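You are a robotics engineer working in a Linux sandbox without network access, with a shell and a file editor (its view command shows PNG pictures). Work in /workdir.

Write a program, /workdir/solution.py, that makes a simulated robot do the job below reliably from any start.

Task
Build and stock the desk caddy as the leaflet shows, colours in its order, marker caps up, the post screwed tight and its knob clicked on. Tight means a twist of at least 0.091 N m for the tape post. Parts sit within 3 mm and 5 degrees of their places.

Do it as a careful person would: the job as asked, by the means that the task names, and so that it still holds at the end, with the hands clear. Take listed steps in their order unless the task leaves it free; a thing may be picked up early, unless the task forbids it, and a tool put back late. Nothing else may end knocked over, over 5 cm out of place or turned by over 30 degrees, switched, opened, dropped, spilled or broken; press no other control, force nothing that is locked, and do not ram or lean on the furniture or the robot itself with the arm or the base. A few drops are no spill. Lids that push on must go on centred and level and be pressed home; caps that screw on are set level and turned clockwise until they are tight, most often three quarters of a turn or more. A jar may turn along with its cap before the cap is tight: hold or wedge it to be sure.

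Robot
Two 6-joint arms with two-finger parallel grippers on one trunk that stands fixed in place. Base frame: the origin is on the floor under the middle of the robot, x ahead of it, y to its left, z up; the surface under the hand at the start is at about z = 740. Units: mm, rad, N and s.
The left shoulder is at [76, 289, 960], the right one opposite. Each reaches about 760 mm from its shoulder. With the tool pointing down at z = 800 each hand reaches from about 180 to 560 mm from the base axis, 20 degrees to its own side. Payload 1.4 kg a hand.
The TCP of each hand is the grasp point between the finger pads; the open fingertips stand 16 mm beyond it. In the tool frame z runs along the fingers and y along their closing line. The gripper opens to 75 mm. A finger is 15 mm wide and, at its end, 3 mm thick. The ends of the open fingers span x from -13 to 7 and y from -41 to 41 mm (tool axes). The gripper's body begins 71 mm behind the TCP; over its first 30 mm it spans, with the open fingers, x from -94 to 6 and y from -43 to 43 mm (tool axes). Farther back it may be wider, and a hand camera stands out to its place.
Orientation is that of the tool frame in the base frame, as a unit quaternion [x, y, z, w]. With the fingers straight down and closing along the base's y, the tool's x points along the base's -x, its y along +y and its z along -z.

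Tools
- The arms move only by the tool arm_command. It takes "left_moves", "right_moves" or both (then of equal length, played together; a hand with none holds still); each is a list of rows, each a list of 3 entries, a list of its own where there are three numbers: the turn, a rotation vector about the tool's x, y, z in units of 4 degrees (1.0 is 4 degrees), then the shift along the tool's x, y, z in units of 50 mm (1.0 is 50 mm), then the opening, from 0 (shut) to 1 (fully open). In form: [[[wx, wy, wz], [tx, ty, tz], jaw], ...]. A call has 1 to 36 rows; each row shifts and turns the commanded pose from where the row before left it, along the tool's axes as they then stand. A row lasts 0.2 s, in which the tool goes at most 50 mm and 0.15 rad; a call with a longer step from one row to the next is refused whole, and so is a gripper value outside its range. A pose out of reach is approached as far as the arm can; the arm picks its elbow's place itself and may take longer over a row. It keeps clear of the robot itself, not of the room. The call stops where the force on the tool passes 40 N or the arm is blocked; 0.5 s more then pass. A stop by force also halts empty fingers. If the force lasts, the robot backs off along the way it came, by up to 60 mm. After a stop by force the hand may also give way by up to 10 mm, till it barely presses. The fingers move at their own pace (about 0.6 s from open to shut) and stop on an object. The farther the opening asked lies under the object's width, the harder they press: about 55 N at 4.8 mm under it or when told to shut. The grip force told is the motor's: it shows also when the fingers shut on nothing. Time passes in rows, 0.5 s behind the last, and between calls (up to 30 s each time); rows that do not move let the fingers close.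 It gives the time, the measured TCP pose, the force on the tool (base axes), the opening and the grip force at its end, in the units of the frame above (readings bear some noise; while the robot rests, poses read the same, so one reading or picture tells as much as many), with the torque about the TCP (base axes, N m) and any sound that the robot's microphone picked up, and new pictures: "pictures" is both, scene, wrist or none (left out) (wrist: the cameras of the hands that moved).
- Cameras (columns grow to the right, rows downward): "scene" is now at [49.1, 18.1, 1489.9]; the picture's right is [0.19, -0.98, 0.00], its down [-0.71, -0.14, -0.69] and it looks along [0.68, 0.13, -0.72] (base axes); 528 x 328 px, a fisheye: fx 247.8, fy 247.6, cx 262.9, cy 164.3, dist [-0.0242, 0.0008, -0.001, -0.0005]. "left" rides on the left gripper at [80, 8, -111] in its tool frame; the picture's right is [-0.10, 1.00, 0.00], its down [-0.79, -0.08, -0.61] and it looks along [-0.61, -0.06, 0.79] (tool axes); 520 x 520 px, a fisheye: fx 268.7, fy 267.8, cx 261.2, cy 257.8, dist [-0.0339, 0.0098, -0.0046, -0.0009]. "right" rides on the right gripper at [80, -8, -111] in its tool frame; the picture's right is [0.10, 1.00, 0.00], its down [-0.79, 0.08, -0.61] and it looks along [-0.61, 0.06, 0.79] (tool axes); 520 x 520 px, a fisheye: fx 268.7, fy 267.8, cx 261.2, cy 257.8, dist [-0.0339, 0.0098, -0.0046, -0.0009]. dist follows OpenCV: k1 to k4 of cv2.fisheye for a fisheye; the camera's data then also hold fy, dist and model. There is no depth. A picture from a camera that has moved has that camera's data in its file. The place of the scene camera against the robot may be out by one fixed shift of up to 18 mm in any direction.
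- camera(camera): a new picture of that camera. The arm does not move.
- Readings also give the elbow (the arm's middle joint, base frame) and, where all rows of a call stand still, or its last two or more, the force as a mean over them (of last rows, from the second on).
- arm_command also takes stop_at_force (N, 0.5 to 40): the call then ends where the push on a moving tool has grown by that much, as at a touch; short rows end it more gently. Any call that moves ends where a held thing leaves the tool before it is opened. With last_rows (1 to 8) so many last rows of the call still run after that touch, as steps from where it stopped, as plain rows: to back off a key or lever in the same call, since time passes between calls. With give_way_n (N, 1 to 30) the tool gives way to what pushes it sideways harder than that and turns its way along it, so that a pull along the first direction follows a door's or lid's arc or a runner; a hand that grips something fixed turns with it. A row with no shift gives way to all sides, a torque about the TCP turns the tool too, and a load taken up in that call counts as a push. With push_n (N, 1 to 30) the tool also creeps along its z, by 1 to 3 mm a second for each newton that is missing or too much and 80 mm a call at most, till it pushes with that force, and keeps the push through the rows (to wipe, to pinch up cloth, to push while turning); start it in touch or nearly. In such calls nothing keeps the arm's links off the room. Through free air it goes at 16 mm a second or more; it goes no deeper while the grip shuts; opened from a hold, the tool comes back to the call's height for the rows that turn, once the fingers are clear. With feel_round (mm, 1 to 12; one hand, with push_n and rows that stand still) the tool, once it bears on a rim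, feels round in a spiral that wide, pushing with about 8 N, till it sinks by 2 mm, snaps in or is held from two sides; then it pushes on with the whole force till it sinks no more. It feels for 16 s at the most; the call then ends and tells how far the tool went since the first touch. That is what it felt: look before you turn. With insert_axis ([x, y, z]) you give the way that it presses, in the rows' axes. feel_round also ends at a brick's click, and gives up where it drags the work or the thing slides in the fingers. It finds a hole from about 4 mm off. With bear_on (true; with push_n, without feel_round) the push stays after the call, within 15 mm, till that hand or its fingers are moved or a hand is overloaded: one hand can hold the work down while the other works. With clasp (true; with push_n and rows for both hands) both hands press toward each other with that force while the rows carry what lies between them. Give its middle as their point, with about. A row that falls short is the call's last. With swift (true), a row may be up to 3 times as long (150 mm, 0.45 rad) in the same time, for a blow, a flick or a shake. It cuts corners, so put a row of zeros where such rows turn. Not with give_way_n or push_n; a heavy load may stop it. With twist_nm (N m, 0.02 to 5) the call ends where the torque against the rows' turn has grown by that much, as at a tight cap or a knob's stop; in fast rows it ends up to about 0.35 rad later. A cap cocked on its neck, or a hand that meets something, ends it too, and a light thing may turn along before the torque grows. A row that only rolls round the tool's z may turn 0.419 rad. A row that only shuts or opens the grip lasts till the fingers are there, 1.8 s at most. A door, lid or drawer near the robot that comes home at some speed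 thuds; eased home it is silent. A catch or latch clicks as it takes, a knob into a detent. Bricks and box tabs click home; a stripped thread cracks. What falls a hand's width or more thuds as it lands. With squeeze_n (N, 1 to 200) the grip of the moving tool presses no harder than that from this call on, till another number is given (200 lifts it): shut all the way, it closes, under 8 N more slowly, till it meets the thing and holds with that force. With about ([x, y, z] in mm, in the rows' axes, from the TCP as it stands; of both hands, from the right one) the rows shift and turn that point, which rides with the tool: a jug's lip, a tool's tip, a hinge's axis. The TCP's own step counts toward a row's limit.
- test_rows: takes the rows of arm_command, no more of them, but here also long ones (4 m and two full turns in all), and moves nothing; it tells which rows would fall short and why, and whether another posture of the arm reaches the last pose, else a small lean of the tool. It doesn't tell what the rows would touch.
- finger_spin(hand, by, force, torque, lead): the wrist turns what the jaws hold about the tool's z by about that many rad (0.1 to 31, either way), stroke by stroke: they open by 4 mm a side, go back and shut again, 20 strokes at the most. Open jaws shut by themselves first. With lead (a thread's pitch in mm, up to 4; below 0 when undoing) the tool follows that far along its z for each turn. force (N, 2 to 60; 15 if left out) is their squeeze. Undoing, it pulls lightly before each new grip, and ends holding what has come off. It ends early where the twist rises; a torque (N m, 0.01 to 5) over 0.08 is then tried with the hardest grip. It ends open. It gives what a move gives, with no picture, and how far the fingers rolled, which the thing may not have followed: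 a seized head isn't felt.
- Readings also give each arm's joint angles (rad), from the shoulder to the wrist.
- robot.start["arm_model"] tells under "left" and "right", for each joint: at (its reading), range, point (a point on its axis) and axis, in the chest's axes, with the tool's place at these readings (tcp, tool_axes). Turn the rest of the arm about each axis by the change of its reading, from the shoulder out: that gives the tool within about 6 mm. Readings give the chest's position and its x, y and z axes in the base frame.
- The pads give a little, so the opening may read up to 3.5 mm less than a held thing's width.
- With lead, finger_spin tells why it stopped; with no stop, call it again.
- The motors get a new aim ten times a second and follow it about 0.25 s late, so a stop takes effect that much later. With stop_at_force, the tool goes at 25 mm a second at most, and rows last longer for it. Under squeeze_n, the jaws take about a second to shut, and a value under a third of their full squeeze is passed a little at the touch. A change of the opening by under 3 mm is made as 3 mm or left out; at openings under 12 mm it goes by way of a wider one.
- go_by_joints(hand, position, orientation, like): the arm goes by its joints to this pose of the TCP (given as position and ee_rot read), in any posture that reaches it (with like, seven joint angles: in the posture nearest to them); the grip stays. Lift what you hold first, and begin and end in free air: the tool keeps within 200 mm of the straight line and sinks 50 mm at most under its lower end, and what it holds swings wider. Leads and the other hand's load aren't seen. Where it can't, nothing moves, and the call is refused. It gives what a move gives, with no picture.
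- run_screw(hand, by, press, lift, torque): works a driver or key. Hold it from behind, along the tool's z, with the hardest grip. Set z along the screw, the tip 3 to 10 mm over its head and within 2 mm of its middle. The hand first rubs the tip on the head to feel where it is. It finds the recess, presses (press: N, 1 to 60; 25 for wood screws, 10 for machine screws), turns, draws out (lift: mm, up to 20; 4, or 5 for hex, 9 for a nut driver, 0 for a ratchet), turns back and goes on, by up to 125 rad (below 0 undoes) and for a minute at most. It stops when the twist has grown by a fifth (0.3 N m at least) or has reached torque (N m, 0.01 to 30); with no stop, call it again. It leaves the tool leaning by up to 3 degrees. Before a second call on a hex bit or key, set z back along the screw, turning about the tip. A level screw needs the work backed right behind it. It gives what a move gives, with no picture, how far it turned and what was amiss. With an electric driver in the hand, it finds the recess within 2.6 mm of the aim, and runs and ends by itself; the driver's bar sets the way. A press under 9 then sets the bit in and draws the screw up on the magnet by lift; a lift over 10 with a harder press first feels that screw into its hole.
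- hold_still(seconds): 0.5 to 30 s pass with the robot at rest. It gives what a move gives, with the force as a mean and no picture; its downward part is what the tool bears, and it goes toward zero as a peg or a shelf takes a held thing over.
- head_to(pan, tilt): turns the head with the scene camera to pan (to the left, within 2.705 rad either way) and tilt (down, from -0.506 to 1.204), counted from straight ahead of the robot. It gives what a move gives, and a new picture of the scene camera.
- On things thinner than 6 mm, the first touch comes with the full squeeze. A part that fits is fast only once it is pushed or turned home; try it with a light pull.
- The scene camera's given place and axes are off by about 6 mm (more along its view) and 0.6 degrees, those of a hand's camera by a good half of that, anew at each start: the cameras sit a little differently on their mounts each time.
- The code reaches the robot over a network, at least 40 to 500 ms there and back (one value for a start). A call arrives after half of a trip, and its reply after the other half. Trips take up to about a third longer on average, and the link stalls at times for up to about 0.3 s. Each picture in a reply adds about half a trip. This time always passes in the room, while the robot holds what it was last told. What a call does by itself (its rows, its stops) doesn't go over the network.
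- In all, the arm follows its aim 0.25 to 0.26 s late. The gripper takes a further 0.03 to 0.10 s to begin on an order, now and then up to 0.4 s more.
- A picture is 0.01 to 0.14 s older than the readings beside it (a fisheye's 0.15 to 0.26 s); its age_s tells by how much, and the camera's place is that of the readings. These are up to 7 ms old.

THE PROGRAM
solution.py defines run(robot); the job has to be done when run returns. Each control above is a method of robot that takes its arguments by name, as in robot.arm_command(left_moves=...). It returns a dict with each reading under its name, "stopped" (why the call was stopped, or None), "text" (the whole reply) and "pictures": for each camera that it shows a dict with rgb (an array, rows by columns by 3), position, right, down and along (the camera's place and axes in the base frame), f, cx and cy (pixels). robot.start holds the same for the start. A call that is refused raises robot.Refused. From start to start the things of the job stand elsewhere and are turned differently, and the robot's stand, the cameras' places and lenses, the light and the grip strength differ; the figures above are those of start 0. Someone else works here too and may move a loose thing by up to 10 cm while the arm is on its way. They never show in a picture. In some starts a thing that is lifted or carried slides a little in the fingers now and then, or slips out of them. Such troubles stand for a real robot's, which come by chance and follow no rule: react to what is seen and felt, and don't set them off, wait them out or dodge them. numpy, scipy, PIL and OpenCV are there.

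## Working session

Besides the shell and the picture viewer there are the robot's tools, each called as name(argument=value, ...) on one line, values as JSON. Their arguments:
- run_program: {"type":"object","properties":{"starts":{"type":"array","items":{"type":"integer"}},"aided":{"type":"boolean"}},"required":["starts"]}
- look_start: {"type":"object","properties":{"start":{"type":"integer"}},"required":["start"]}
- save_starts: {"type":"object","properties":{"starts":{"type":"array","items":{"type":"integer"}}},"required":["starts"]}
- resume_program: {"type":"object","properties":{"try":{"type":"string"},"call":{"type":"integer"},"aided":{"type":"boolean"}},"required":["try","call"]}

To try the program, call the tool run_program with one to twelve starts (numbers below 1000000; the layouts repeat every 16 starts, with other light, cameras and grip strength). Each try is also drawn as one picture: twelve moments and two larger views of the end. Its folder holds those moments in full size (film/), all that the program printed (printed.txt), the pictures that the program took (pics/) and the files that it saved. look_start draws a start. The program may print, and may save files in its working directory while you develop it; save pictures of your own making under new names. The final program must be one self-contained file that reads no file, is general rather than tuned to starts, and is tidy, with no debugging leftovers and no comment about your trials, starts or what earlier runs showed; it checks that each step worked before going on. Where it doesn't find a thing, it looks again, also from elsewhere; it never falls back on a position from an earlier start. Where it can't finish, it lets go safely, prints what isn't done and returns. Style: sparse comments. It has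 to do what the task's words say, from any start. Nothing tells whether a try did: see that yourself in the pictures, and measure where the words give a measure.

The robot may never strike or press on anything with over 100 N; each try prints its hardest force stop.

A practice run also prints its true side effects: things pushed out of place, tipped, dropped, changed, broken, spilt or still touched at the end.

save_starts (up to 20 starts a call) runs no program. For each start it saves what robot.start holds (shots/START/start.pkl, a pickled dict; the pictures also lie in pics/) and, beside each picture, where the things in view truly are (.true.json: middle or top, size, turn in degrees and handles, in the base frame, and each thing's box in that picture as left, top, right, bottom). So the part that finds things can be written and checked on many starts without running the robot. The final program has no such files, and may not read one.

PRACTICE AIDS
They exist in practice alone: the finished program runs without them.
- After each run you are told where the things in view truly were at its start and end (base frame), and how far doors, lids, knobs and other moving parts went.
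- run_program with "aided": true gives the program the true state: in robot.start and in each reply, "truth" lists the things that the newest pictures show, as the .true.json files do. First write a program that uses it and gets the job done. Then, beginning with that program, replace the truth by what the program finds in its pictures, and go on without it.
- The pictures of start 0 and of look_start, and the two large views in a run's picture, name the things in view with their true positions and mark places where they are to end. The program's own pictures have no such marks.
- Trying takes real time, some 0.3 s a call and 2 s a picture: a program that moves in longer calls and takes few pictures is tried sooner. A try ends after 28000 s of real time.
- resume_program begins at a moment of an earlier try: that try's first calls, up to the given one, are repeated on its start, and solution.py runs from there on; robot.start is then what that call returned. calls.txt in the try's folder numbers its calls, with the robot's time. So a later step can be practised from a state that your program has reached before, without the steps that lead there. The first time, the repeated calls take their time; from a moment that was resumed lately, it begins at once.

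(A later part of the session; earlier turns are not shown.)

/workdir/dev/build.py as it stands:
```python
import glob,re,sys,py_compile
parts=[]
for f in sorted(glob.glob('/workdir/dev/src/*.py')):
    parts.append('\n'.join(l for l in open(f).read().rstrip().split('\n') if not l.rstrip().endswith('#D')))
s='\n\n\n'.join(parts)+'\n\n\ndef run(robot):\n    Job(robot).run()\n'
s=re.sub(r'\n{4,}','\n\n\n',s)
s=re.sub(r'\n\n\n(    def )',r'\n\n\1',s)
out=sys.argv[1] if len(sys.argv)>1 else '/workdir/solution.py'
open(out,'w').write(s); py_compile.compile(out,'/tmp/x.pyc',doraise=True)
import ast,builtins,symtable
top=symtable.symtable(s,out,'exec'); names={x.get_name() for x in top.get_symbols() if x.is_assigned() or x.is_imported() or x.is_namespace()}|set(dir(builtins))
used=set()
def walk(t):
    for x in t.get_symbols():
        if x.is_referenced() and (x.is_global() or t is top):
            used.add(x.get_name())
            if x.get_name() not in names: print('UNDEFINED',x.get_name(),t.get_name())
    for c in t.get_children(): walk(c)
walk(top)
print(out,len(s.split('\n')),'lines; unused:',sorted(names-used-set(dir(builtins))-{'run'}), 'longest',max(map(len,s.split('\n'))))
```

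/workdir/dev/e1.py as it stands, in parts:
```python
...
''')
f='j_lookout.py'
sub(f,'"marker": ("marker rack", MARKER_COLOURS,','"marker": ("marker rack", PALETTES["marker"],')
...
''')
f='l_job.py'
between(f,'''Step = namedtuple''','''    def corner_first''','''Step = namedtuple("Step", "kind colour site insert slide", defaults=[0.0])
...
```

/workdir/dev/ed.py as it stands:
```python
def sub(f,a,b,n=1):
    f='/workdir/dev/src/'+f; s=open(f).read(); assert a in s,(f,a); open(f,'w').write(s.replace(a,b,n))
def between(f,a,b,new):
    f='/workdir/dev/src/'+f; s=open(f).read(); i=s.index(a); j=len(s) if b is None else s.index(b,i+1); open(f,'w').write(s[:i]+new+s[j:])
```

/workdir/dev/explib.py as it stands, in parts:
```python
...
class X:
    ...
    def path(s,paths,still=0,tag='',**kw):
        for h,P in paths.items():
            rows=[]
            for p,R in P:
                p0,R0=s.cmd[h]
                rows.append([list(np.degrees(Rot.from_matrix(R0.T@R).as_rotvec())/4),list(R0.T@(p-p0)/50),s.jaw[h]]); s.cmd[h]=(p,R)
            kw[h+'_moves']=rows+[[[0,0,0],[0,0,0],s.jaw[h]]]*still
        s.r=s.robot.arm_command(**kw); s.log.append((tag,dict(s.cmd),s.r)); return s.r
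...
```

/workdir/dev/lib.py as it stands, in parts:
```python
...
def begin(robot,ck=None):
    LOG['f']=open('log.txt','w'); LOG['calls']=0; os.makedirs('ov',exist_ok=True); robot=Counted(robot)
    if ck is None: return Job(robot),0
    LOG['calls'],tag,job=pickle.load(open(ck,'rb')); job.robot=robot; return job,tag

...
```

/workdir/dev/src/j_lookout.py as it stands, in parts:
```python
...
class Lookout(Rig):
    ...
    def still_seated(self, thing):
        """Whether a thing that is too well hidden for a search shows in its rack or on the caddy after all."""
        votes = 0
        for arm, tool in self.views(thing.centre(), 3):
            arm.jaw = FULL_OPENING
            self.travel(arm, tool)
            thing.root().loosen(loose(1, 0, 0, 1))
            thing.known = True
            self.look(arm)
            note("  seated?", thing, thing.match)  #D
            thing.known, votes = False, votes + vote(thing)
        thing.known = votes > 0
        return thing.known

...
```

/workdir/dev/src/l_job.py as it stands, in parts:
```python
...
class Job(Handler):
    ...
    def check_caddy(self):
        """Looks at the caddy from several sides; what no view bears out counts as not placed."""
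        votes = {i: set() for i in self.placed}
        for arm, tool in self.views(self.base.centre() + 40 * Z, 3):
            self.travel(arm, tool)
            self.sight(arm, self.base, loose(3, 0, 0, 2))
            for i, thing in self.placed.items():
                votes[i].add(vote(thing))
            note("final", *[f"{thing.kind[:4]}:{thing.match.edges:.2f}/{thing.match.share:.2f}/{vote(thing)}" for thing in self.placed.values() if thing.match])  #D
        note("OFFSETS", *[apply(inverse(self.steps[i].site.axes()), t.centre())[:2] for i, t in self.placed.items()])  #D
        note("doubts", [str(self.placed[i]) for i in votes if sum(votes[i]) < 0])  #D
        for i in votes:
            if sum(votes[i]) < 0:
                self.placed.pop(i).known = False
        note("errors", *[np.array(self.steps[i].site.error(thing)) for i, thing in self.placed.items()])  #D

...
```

```bash
cd /workdir/dev; cat lib.py | head -150; grep -n "seated\|final\|doubts" ../runs/053_start41[68]/log.txt | tail -50 | cut -c1-260
```

```text
import sys,glob,pickle,time,os
sys.path.insert(0,'/workdir/dev')
for _f in sorted(glob.glob('/workdir/dev/src/*.py')): exec(compile(open(_f).read(),_f,'exec'))
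from PIL import Image
np.set_printoptions(precision=2,suppress=True,linewidth=200)
def save(im,path): Image.fromarray(np.clip(np.asarray(im),0,255).astype(np.uint8)).save(path)
def tile(ims,n):
    ims=list(ims); h=max(i.shape[0] for i in ims); w=max(i.shape[1] for i in ims)
    ims=[np.pad(i,((0,h-i.shape[0]),(0,w-i.shape[1]),(0,0))) for i in ims]
    while len(ims)%n: ims.append(ims[0]*0)
    return np.vstack([np.hstack(ims[i:i+n]) for i in range(0,len(ims),n)])
def survey_log(s): return pickle.load(open(glob.glob(f'/workdir/runs/01[01]_start{s}')[0]+'/log.pkl','rb'))
def draw(world,pic,bodies=None,k=2,gam=0.7,box=None,col=(255,0,0)):
    im=cv2.resize((255*(pic.rgb/255.)**gam).astype(np.uint8),None,fx=k,fy=k,interpolation=cv2.INTER_CUBIC)
    if bodies is None:
        bodies=world.present()+[f for a in world.arms if a.camera is pic.camera for f in a.fingers]
    for o in (world.outlines(pic,bodies) if bodies else []):
        for u in (o.uv+.5)*k-.5: cv2.circle(im,(int(round(u[0])),int(round(u[1]))),1 if k>3 else 0,col,-1)
    if box is not None: im=im[max(0,int(box[1]*k)):int(box[3]*k),max(0,int(box[0]*k)):int(box[2]*k)]
    return np.ascontiguousarray(np.rot90(im,2)) if pic.rgb.shape[0]==520 else im
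def yaw_of(T): return np.arctan2(T[1,0],T[0,0])
def truth_of(r):
    T={}
    for t in r.get('truth',[]): T.setdefault(t['name'],[]).append(t)
    return T
def tpose(ts,z=740):
    c=np.mean([t['centre'] for t in ts],0); return flat(c[0],c[1],z,ts[0]['yaw']*DEG)
# ---- dev harness
LOG={'f':None,'n':0,'calls':0}
def note(*a):
    if LOG['f']: print('[%d]'%LOG['calls'],*[fmt(x) for x in a],file=LOG['f'],flush=True)
def fmt(x):
    if isinstance(x,Match): return '<e%.2f c%.2f s%.2f n%d%s>'%(x.edges,x.colour,x.share,x.count,'' if x.fits else ' NO')
    if isinstance(x,(float,np.floating)): return '%.2f'%x
    if isinstance(x,np.ndarray): return '('+' '.join('%.1f'%v for v in x.ravel())+')'
    return x
WATCH=set()
def record(job,tool,r):
    with open('stiff.pkl','ab') as f:
        for a in job.arms: pickle.dump((LOG['calls'],tool,a.side,joints_for(a.side,a.command)[0],joints_for(a.side,read_pose(r,a.name))[0],r[a.name+'_force'],r[a.name+'_wrist_torque'],r.get(a.name+'_mean force'),r['stopped']),f)
def odd(tool,r):
    new=[k for k in r if not k.startswith(('left','right','chest','head')) and k not in('stopped','text','clock','pictures','truth')]
    if new: note('ODD',{k:r[k] for k in new})
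    for t in r.get('truth',[]):
        if t['name'] in WATCH: note('TRUTH',t)
    if r['stopped']: note('STOPPED',r['stopped'])
def snap(job,pic):
    if LOG['f']:
        ok,png=cv2.imencode('.png',pic.rgb)
        d=dict(f=pic.focus[0],fy=pic.focus[1],cx=pic.middle[0],cy=pic.middle[1],dist=pic.distortion)
        pickle.dump((job.world,pic.camera,d,png),open('ov/%04d.pkl'%LOG['calls'],'wb'))
def unsnap(run,call,start='*'):
    w,cam,d,png=pickle.load(open(glob.glob(f'/workdir/runs/{run:03d}_start{start}/ov/{call:04d}.pkl')[0],'rb'))
    d['rgb']=cv2.imdecode(png,1); return w,Picture(d,cam)
def show(job,pic):
    if LOG['f']:
        cv2.imwrite('ov/%04d.jpg'%LOG['calls'],draw(job.world,pic,k=2)[...,::-1],[cv2.IMWRITE_JPEG_QUALITY,92])
class Counted:
    def __init__(s,robot): s.r=robot; s.start=robot.start; s.Refused=robot.Refused; s.last=robot.start
    def __getattr__(s,n):
        def f(**k):
            LOG['calls']+=1; s.last=getattr(s.r,n)(**k)
            if s.last.get('truth') and s.last.get('pictures'):
                with open('truth.pkl','ab') as g: pickle.dump((LOG['calls'],s.last['truth']),g)
            return s.last
        return f
def checkpoint(job,tag):
    r,job.robot=job.robot,None; pickle.dump((LOG['calls'],tag,job),open('ck_%04d.pkl'%LOG['calls'],'wb')); job.robot=r; note('=== checkpoint',tag)
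def begin(robot,ck=None):
    LOG['f']=open('log.txt','w'); LOG['calls']=0; os.makedirs('ov',exist_ok=True); robot=Counted(robot)
    if ck is None: return Job(robot),0
    LOG['calls'],tag,job=pickle.load(open(ck,'rb')); job.robot=robot; return job,tag

ROLL_COLOURS,MEMO_COLOURS,MARKER_COLOURS=(PALETTES[k] for k in('roll','memo','marker'))

# ---- practice-only faults
import traceback
class Faulty(Job):
    drops={}; moves={}; twists={}
    def now(s): return min(i for i in range(99) if i not in s.placed)
    def follow(s,arm,qs,free=True,newtons=0.0):
        if arm.held and traceback.extract_stack()[-2].name=='travel' and s.now() in s.drops:
            k=max(2,int(len(qs)*s.drops.pop(s.now()))); super().follow(arm,qs[:k]); note('TROUBLE (injected drop)',arm.held,arm.held.centre())
            arm.jaw=min(75,arm.width+25); s.play(arm,arm.rows([arm.command]*3),squeeze_n=200); arm.jaw=0; s.play(arm,arm.rows([arm.command]*5),squeeze_n=20); qs=qs[k:]
        return super().follow(arm,qs,free,newtons)
    def shove(s,t):
        rng=np.random.default_rng(s.now()); O=Obstacles(s.arms[0],t.family(),other_arm=False)
        for _ in range(300):
            d=rng.uniform(25,90)*rot(Z,rng.uniform(0,7))@X; T=shifted(turned(t.local,rng.normal()*0.2*Z,t.centre()),d)
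            if O.tree.query(apply(T,t.shape.skin))[0].min()>12 and 230<T[0,3]<620: t.local=T; note('TROUBLE (injected move)',t,d); return
    def fetch(s,things,site,afresh):
        m=s.moves.pop(s.now(),None)
        if m: s.shove(s.base if m=='base' else things[0].root())
        arm,site=super().fetch(things,site,afresh)
        k=s.twists.pop(s.now(),None)
        if k: arm.held.local=turned(arm.held.local,k*DEG*Y,PAD); note('TROUBLE (injected pivot)',k)
        return arm,site
def start_number(): return int(os.getcwd().split('start')[-1])
def faulty(job,drops={},moves={},twists={}):
    job.__class__=Faulty; job.twists=dict(twists); job.drops=dict(drops); job.moves=dict(moves); return job
class Probing(Job):
    def take_step(s,i):
        if not s.attempt and i not in s.placed:
            st=s.steps[i]; g=s.world.add(st.kind,s.things(st.kind,st.colour)[0].colour,s.base,st.site.local,loose(1,1.5,1,1)); g.known=False
            try: note('PROBE absent',g,s.still_seated(g))
            finally: s.world.things.remove(g)
        super().take_step(i)
        t=s.placed[i]; t.known=False
        try: note('PROBE present',t,s.still_seated(t))
        finally: t.known=True
    def check_caddy(s):
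        super().check_caddy()
        if not getattr(s,'forced',0):
            s.forced=1
            for i in (1,3,8,13): s.placed.pop(i).known=False
../runs/053_start418/log.txt:614:[1208]   seated? blue marker <e0.97 c0.74 s0.54 n89>
../runs/053_start418/log.txt:615:[1213]   seated? blue marker <e0.96 c0.75 s0.35 n59>
../runs/053_start418/log.txt:616:[1216]   seated? blue marker <e0.85 c0.82 s0.54 n90>
../runs/053_start418/log.txt:619:[1221]   seated? green marker <e0.36 c0.00 s0.55 n91 NO>
../runs/053_start418/log.txt:620:[1224]   seated? green marker <e0.29 c0.06 s0.54 n89 NO>
../runs/053_start418/log.txt:621:[1229]   seated? green marker <e0.22 c0.50 s0.21 n36 NO>
../runs/053_start418/log.txt:643:[1259]   seated? green marker <e0.97 c0.82 s0.53 n89>
../runs/053_start418/log.txt:644:[1262]   seated? green marker <e0.89 c0.86 s0.55 n91>
../runs/053_start418/log.txt:645:[1267]   seated? green marker <e0.96 c0.55 s0.35 n59>
../runs/053_start418/log.txt:649:[1272] final long:0.42/0.14/0 cros:0.53/0.26/1 cros:0.69/0.26/1 cros:0.85/0.38/1 cros:0.87/0.56/1 plat:0.67/0.29/1 roll:0.96/0.37/1 roll:0.34/0.06/0 roll:0.96/0.37/1 roll:0.80/0.39/1 knob:0.69/0.95/1 memo:0.79/0.24/1 memo:0.81/
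../runs/053_start418/log.txt:651:[1275] final long:0.93/0.31/1 cros:0.87/0.35/1 cros:0.95/0.35/1 cros:0.95/0.45/1 cros:0.85/0.50/1 plat:0.89/0.42/1 roll:0.92/0.31/1 roll:0.74/0.33/1 roll:0.89/0.27/1 roll:0.58/0.51/1 knob:0.89/0.95/1 memo:0.95/0.41/1 memo:0.79/
../runs/053_start418/log.txt:653:[1280] final long:0.79/0.20/1 long:0.68/0.13/0 cros:0.88/0.57/1 cros:0.88/0.27/1 cros:0.93/0.29/1 cros:0.93/0.41/1 plat:0.77/0.33/1 roll:0.66/0.38/1 knob:0.89/0.62/1 memo:0.88/0.45/1 memo:0.99/0.42/1 mark:0.96/0.54/1 mark:0.90/
../runs/053_start418/log.txt:655:[1280] doubts []
../runs/053_start418/log.txt:657:[1285]   seated? long wall <e0.58 c0.50 s0.19 n84>
../runs/053_start418/log.txt:658:[1290]   seated? long wall <e0.57 c0.50 s0.22 n97>
../runs/053_start418/log.txt:659:[1293]   seated? long wall <e0.75 c0.91 s0.35 n148>
../runs/053_start418/log.txt:662:[1313]   seated? long wall <e0.51 c0.50 s0.22 n95>
../runs/053_start418/log.txt:663:[1316]   seated? long wall <e0.76 c0.87 s0.42 n178>
../runs/053_start418/log.txt:664:[1321]   seated? long wall <e0.49 c0.50 s0.24 n109>
../runs/053_start418/log.txt:665:[1326]   seated? long wall <e0.65 c0.50 s0.21 n92>
../runs/053_start418/log.txt:666:[1331]   seated? long wall <e0.52 c0.50 s0.24 n108>
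../runs/053_start418/log.txt:667:[1334]   seated? long wall <e0.79 c0.89 s0.42 n179>
../runs/053_start418/log.txt:670:[1339]   seated? cross wall <e0.55 c0.50 s0.12 n22>
../runs/053_start418/log.txt:671:[1344]   seated? cross wall <e0.57 c0.14 s0.46 n99>
../runs/053_start418/log.txt:672:[1347]   seated? cross wall <e0.95 c0.88 s0.65 n90>
../runs/053_start418/log.txt:675:[1367]   seated? cross wall <e0.85 c0.50 s0.11 n20>
../runs/053_start418/log.txt:676:[1372]   seated? cross wall <e0.74 c0.08 s0.33 n64>
../runs/053_start418/log.txt:677:[1375]   seated? cross wall <e0.86 c0.92 s0.47 n99>
../runs/053_start418/log.txt:678:[1380]   seated? cross wall <e0.85 c0.50 s0.11 n20>
../runs/053_start418/log.txt:679:[1385]   seated? cross wall <e0.62 c0.14 s0.39 n83>
../runs/053_start418/log.txt:680:[1388]   seated? cross wall <e0.85 c0.90 s0.47 n99>
../runs/053_start418/log.txt:683:[1393]   seated? purple roll <e0.41 c0.50 s0.06 n9>
../runs/053_start418/log.txt:684:[1396]   seated? purple roll <e0.78 c0.39 s0.27 n39>
../runs/053_start418/log.txt:685:[1402]   seated? purple roll <e1.00 c0.64 s0.33 n48>
../runs/053_start418/log.txt:688:[1423]   seated? purple roll <e0.84 c0.72 s0.32 n47>
../runs/053_start418/log.txt:689:[1426]   seated? purple roll <e0.89 c0.58 s0.34 n50>
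../runs/053_start418/log.txt:690:[1429]   seated? purple roll <e0.80 c0.50 s0.16 n24>
../runs/053_start418/log.txt:691:[1432]   seated? purple roll <e0.95 c0.50 s0.06 n8>
../runs/053_start418/log.txt:692:[1435]   seated? purple roll <e0.79 c0.54 s0.42 n62>
../runs/053_start418/log.txt:693:[1441]   seated? purple roll <e0.98 c0.64 s0.34 n51>
../runs/053_start418/log.txt:696:[1446]   seated? yellow memo <e0.89 c0.94 s0.25 n31>
../runs/053_start418/log.txt:697:[1449]   seated? yellow memo <e0.93 c0.94 s0.54 n64>
../runs/053_start418/log.txt:698:[1454]   seated? yellow memo <e0.94 c0.95 s0.42 n70>
../runs/053_start418/log.txt:701:[1474]   seated? yellow memo <e0.88 c0.94 s0.29 n38>
../runs/053_start418/log.txt:702:[1479]   seated? yellow memo <e0.87 c0.94 s0.47 n77>
../runs/053_start418/log.txt:703:[1482]   seated? yellow memo <e0.93 c0.94 s0.59 n70>
../runs/053_start418/log.txt:707:[1487] final cros:0.64/0.26/1 cros:0.74/0.39/1 cros:0.90/0.56/1 plat:0.70/0.29/1 roll:0.55/0.08/0 roll:0.98/0.38/1 roll:0.77/0.39/1 knob:0.62/0.95/1 memo:0.78/0.22/1 mark:0.87/0.33/1 mark:0.95/0.35/1 mark:0.98/0.54/1 long:0.49/
../runs/053_start418/log.txt:709:[1492] final long:0.73/0.20/1 cros:0.90/0.56/1 cros:1.00/0.29/1 cros:0.94/0.38/1 plat:0.87/0.28/1 roll:0.55/0.38/1 knob:0.94/0.61/1 memo:0.93/0.42/1 mark:0.99/0.54/1 mark:0.88/0.35/1 mark:0.97/0.35/1 long:0.73/0.12/0 cros:0.90/
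../runs/053_start418/log.txt:711:[1495] final long:0.57/0.04/0 cros:0.76/0.41/1 cros:0.88/0.44/1 cros:0.82/0.46/1 plat:0.92/0.37/1 roll:0.87/0.32/1 roll:0.89/0.22/1 roll:0.81/0.53/1 knob:0.88/0.65/1 memo:0.83/0.55/1 mark:0.92/0.55/1 mark:0.90/0.55/1 mark:0.83/
../runs/053_start418/log.txt:713:[1495] doubts []
```

```bash
cd /workdir/dev; cat > _e.py <<'EOF'
from ed import *
sub('l_job.py','''            if sum(votes[i]) < 0:
                self.placed.pop(i).known = False
''','''            if sum(votes[i]) < 0 and not self.still_seated(self.placed[i]):
                del self.placed[i]
''')
sub('l_job.py','"""Looks at the caddy from several sides; what no view bears out counts as not placed."""','"""Looks at the caddy from several sides; what even a closer look doesn\'t bear out counts as not placed."""')
sub('j_lookout.py','"""Whether a thing that is too well hidden for a search shows in its rack or on the caddy after all."""','"""Whether a half-hidden thing shows in its rack or on the caddy after all."""')
EOF
python _e.py; python build.py /workdir/tmp/cand.py
cat > /workdir/solution.py <<'EOF'
import sys; sys.path.insert(0,'/workdir/dev')
import lib
from lib import *
def run(robot):
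    job,first=begin(robot,'/workdir/runs/053_start416/ck_1242.pkl')
    job.__class__=Job
    real=lib.vote
    def forced(thing):
        if traceback.extract_stack()[-2].name=='check_caddy' and thing in (job.placed.get(8),job.placed.get(1)): return -1
        return real(thing)
    lib.vote=forced
    job.run()
EOF
sed -n 1240,1246p ../runs/053_start416/calls.txt | cut -c1-200
```

```text
UNDEFINED self top
/workdir/tmp/cand.py 2561 lines; unused: [] longest 161
1240 2983.0 s go_by_joints
1241 2988.1 s arm_command
1242 2989.1 s arm_command
1243 2990.8 s go_by_joints
1244 2997.1 s arm_command
1245 2998.2 s go_by_joints
1246 3003.9 s arm_command
```

resume_program(try="053_start416", call=1242)

```text
start 416: the program ran to its end; ended at 3117 s after 43 calls; force stops 0; side effects: none; picture: runs/054_start416/film.png
truly, at the start (base frame, mm): caddy base middle [405.0, -30.0, 753.0], turned -88.0 degrees; long caddy wall middle [249.0, -31.0, 772.0], turned -103.0 degrees; long caddy wall middle [290.0, -40.0, 772.0], turned -103.0 degrees; caddy cross wall middle [461.0, 276.0, 777.0], turned -4.0 degrees; caddy cross wall middle [459.0, 238.0, 777.0], turned -4.0 degrees; caddy cross wall middle [456.0, 200.0, 777.0], turned -4.0 degrees; caddy cross wall middle [454.0, 162.0, 777.0], turned -4.0 degrees; marker plate middle [402.0, 345.0, 748.0], turned 175.0 degrees; red felt marker middle [480.0, -366.0, 805.0], turned -90.0 degrees; blue felt marker middle [480.0, -274.0, 805.0], turned -90.0 degrees; green felt marker middle [480.0, -320.0, 805.0], turned -90.0 degrees; yellow memo block middle [327.0, -243.0, 779.0], turned 116.0 degrees; pink memo block middle [298.0, 149.0, 779.0], turned -121.0 degrees; purple tape roll middle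 [396.0, -462.0, 747.0], turned 147.0 degrees; orange tape roll middle [396.0, -242.0, 747.0], turned -128.0 degrees; black tape roll middle [314.0, -467.0, 747.0], turned 156.0 degrees
truly, at the end (base frame, mm): caddy base middle [403.0, -32.0, 753.0], turned -89.0 degrees; long caddy wall middle [377.0, 4.0, 775.0], turned -88.0 degrees; long caddy wall middle [428.0, 6.0, 776.0], turned -88.0 degrees; caddy cross wall middle [405.0, -76.0, 787.0], turned 2.0 degrees; caddy cross wall middle [402.0, 29.0, 787.0], turned 2.0 degrees; caddy cross wall middle [401.0, 58.0, 787.0], turned 2.0 degrees; caddy cross wall middle [400.0, 87.0, 787.0], turned 2.0 degrees; marker plate middle [405.0, -23.0, 806.0], turned 92.0 degrees; red felt marker middle [404.0, 9.0, 816.0], turned -28.0 degrees; blue felt marker middle [405.0, -24.0, 816.0], turned -13.0 degrees; green felt marker middle [406.0, -55.0, 816.0], turned -13.0 degrees; yellow memo block middle [399.0, 71.0, 793.0], turned -88.0 degrees; pink memo block middle [401.0, 45.0, 793.0], turned 92.0 degrees; purple tape roll middle [406.0, -139.0, 761.0], turned 72.0 degrees; orange tape roll middle [406.0, -139.0, 776.0], turned 148.0 degrees; black tape roll middle [406.0, -138.0, 791.0], turned 100.0 degrees
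The caddy is built and stocked.
```

```bash
cd /workdir; cat runs/054_start416/log.txt | cut -c1-220 | tail -30; md5sum solution.py tmp/cand.py dev/old/solution_049.py; wc -l solution.py
```

```text
[1242] === checkpoint 0
[1247]   sight base <e0.97 c0.38 s0.35 n234>
[1247] final long:0.72/0.20/-1 cros:0.77/0.18/1 cros:0.78/0.19/1 cros:0.93/0.36/1 cros:0.97/0.52/1 plat:0.43/0.35/1 roll:0.94/0.25/-1 roll:0.86/0.19/1 roll:0.86/0.30/1 roll:0.89/0.38/1 knob:0.67/0.95/1 memo:0.81/0.25/1 m
[1252]   sight base <e0.60 c0.38 s0.35 n232>
[1252] final long:0.58/0.21/1 long:0.66/0.13/-1 cros:0.93/0.67/1 cros:0.88/0.23/1 cros:0.95/0.21/1 cros:0.95/0.30/1 plat:0.78/0.32/1 roll:0.92/0.35/1 knob:0.99/0.53/1 memo:0.51/0.46/1 memo:0.59/0.41/1 mark:0.24/0.54/-1 m
[1255]   sight base <e0.91 c0.53 s0.38 n279>
[1255] final long:0.57/0.02/0 long:0.79/0.36/-1 cros:0.82/0.43/1 cros:0.96/0.53/1 cros:0.83/0.50/1 cros:0.86/0.48/1 plat:0.90/0.40/1 roll:0.72/0.10/-1 roll:0.92/0.14/0 roll:0.93/0.40/1 roll:0.81/0.54/1 knob:0.92/0.87/1 m
[1255] OFFSETS (-0.2 -0.2) (-0.3 -0.5) (-0.1 -0.5) (-0.2 -0.4) (-0.2 -0.4) (-0.2 -0.4) (-0.5 0.3) (-0.4 -0.1) (0.4 0.4) (0.4 0.3) (-0.2 -0.5) (-0.5 0.6) (-0.2 -0.2) (0.6 -1.4) (-1.9 -0.4) (-0.7 -0.6) (-0.5 0.0) (-1.2 1.3
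[1255] doubts ['long wall', 'purple roll']
[1260]   seated? long wall <e0.82 c0.93 s0.24 n107>
[1265]   seated? long wall <e0.82 c0.50 s0.13 n56>
[1268]   seated? long wall <e0.81 c0.91 s0.34 n151>
[1273]   seated? purple roll <e0.78 c0.50 s0.09 n13>
[1276]   seated? purple roll <e0.85 c0.47 s0.26 n39>
[1281]   seated? purple roll <e0.82 c0.73 s0.13 n19>
[1281] errors (0.3 0.1) (0.6 0.2) (0.8 0.2) (0.8 0.4) (0.7 0.1) (0.8 0.1) (0.6 0.1) (2.1 0.5) (0.7 0.5) (0.7 0.2) (0.8 1.0) (1.0 0.8) (0.4 0.1) (1.6 0.4) (2.1 0.6) (1.6 0.2) (1.5 0.4) (2.3 0.2)
d9e037aab0718c98fa41b41cf55841ec  solution.py
b3abc7e83d5cd189ed1a199cd4c5ddfc  tmp/cand.py
d2a631ab873fa951ccbafd40ccc22c2a  dev/old/solution_049.py
12 solution.py
```

```bash
cd /workdir; python dev/build.py; cp solution.py dev/old/solution_055.py; rm -rf dev/old/src_055; cp -r dev/src dev/old/src_055; md5sum solution.py; grep -n "note(\|checkpoint\|#D\|open(\|pickle\|truth" solution.py
```

```text
UNDEFINED self top
/workdir/solution.py 2561 lines; unused: [] longest 161
b3abc7e83d5cd189ed1a199cd4c5ddfc  solution.py
```

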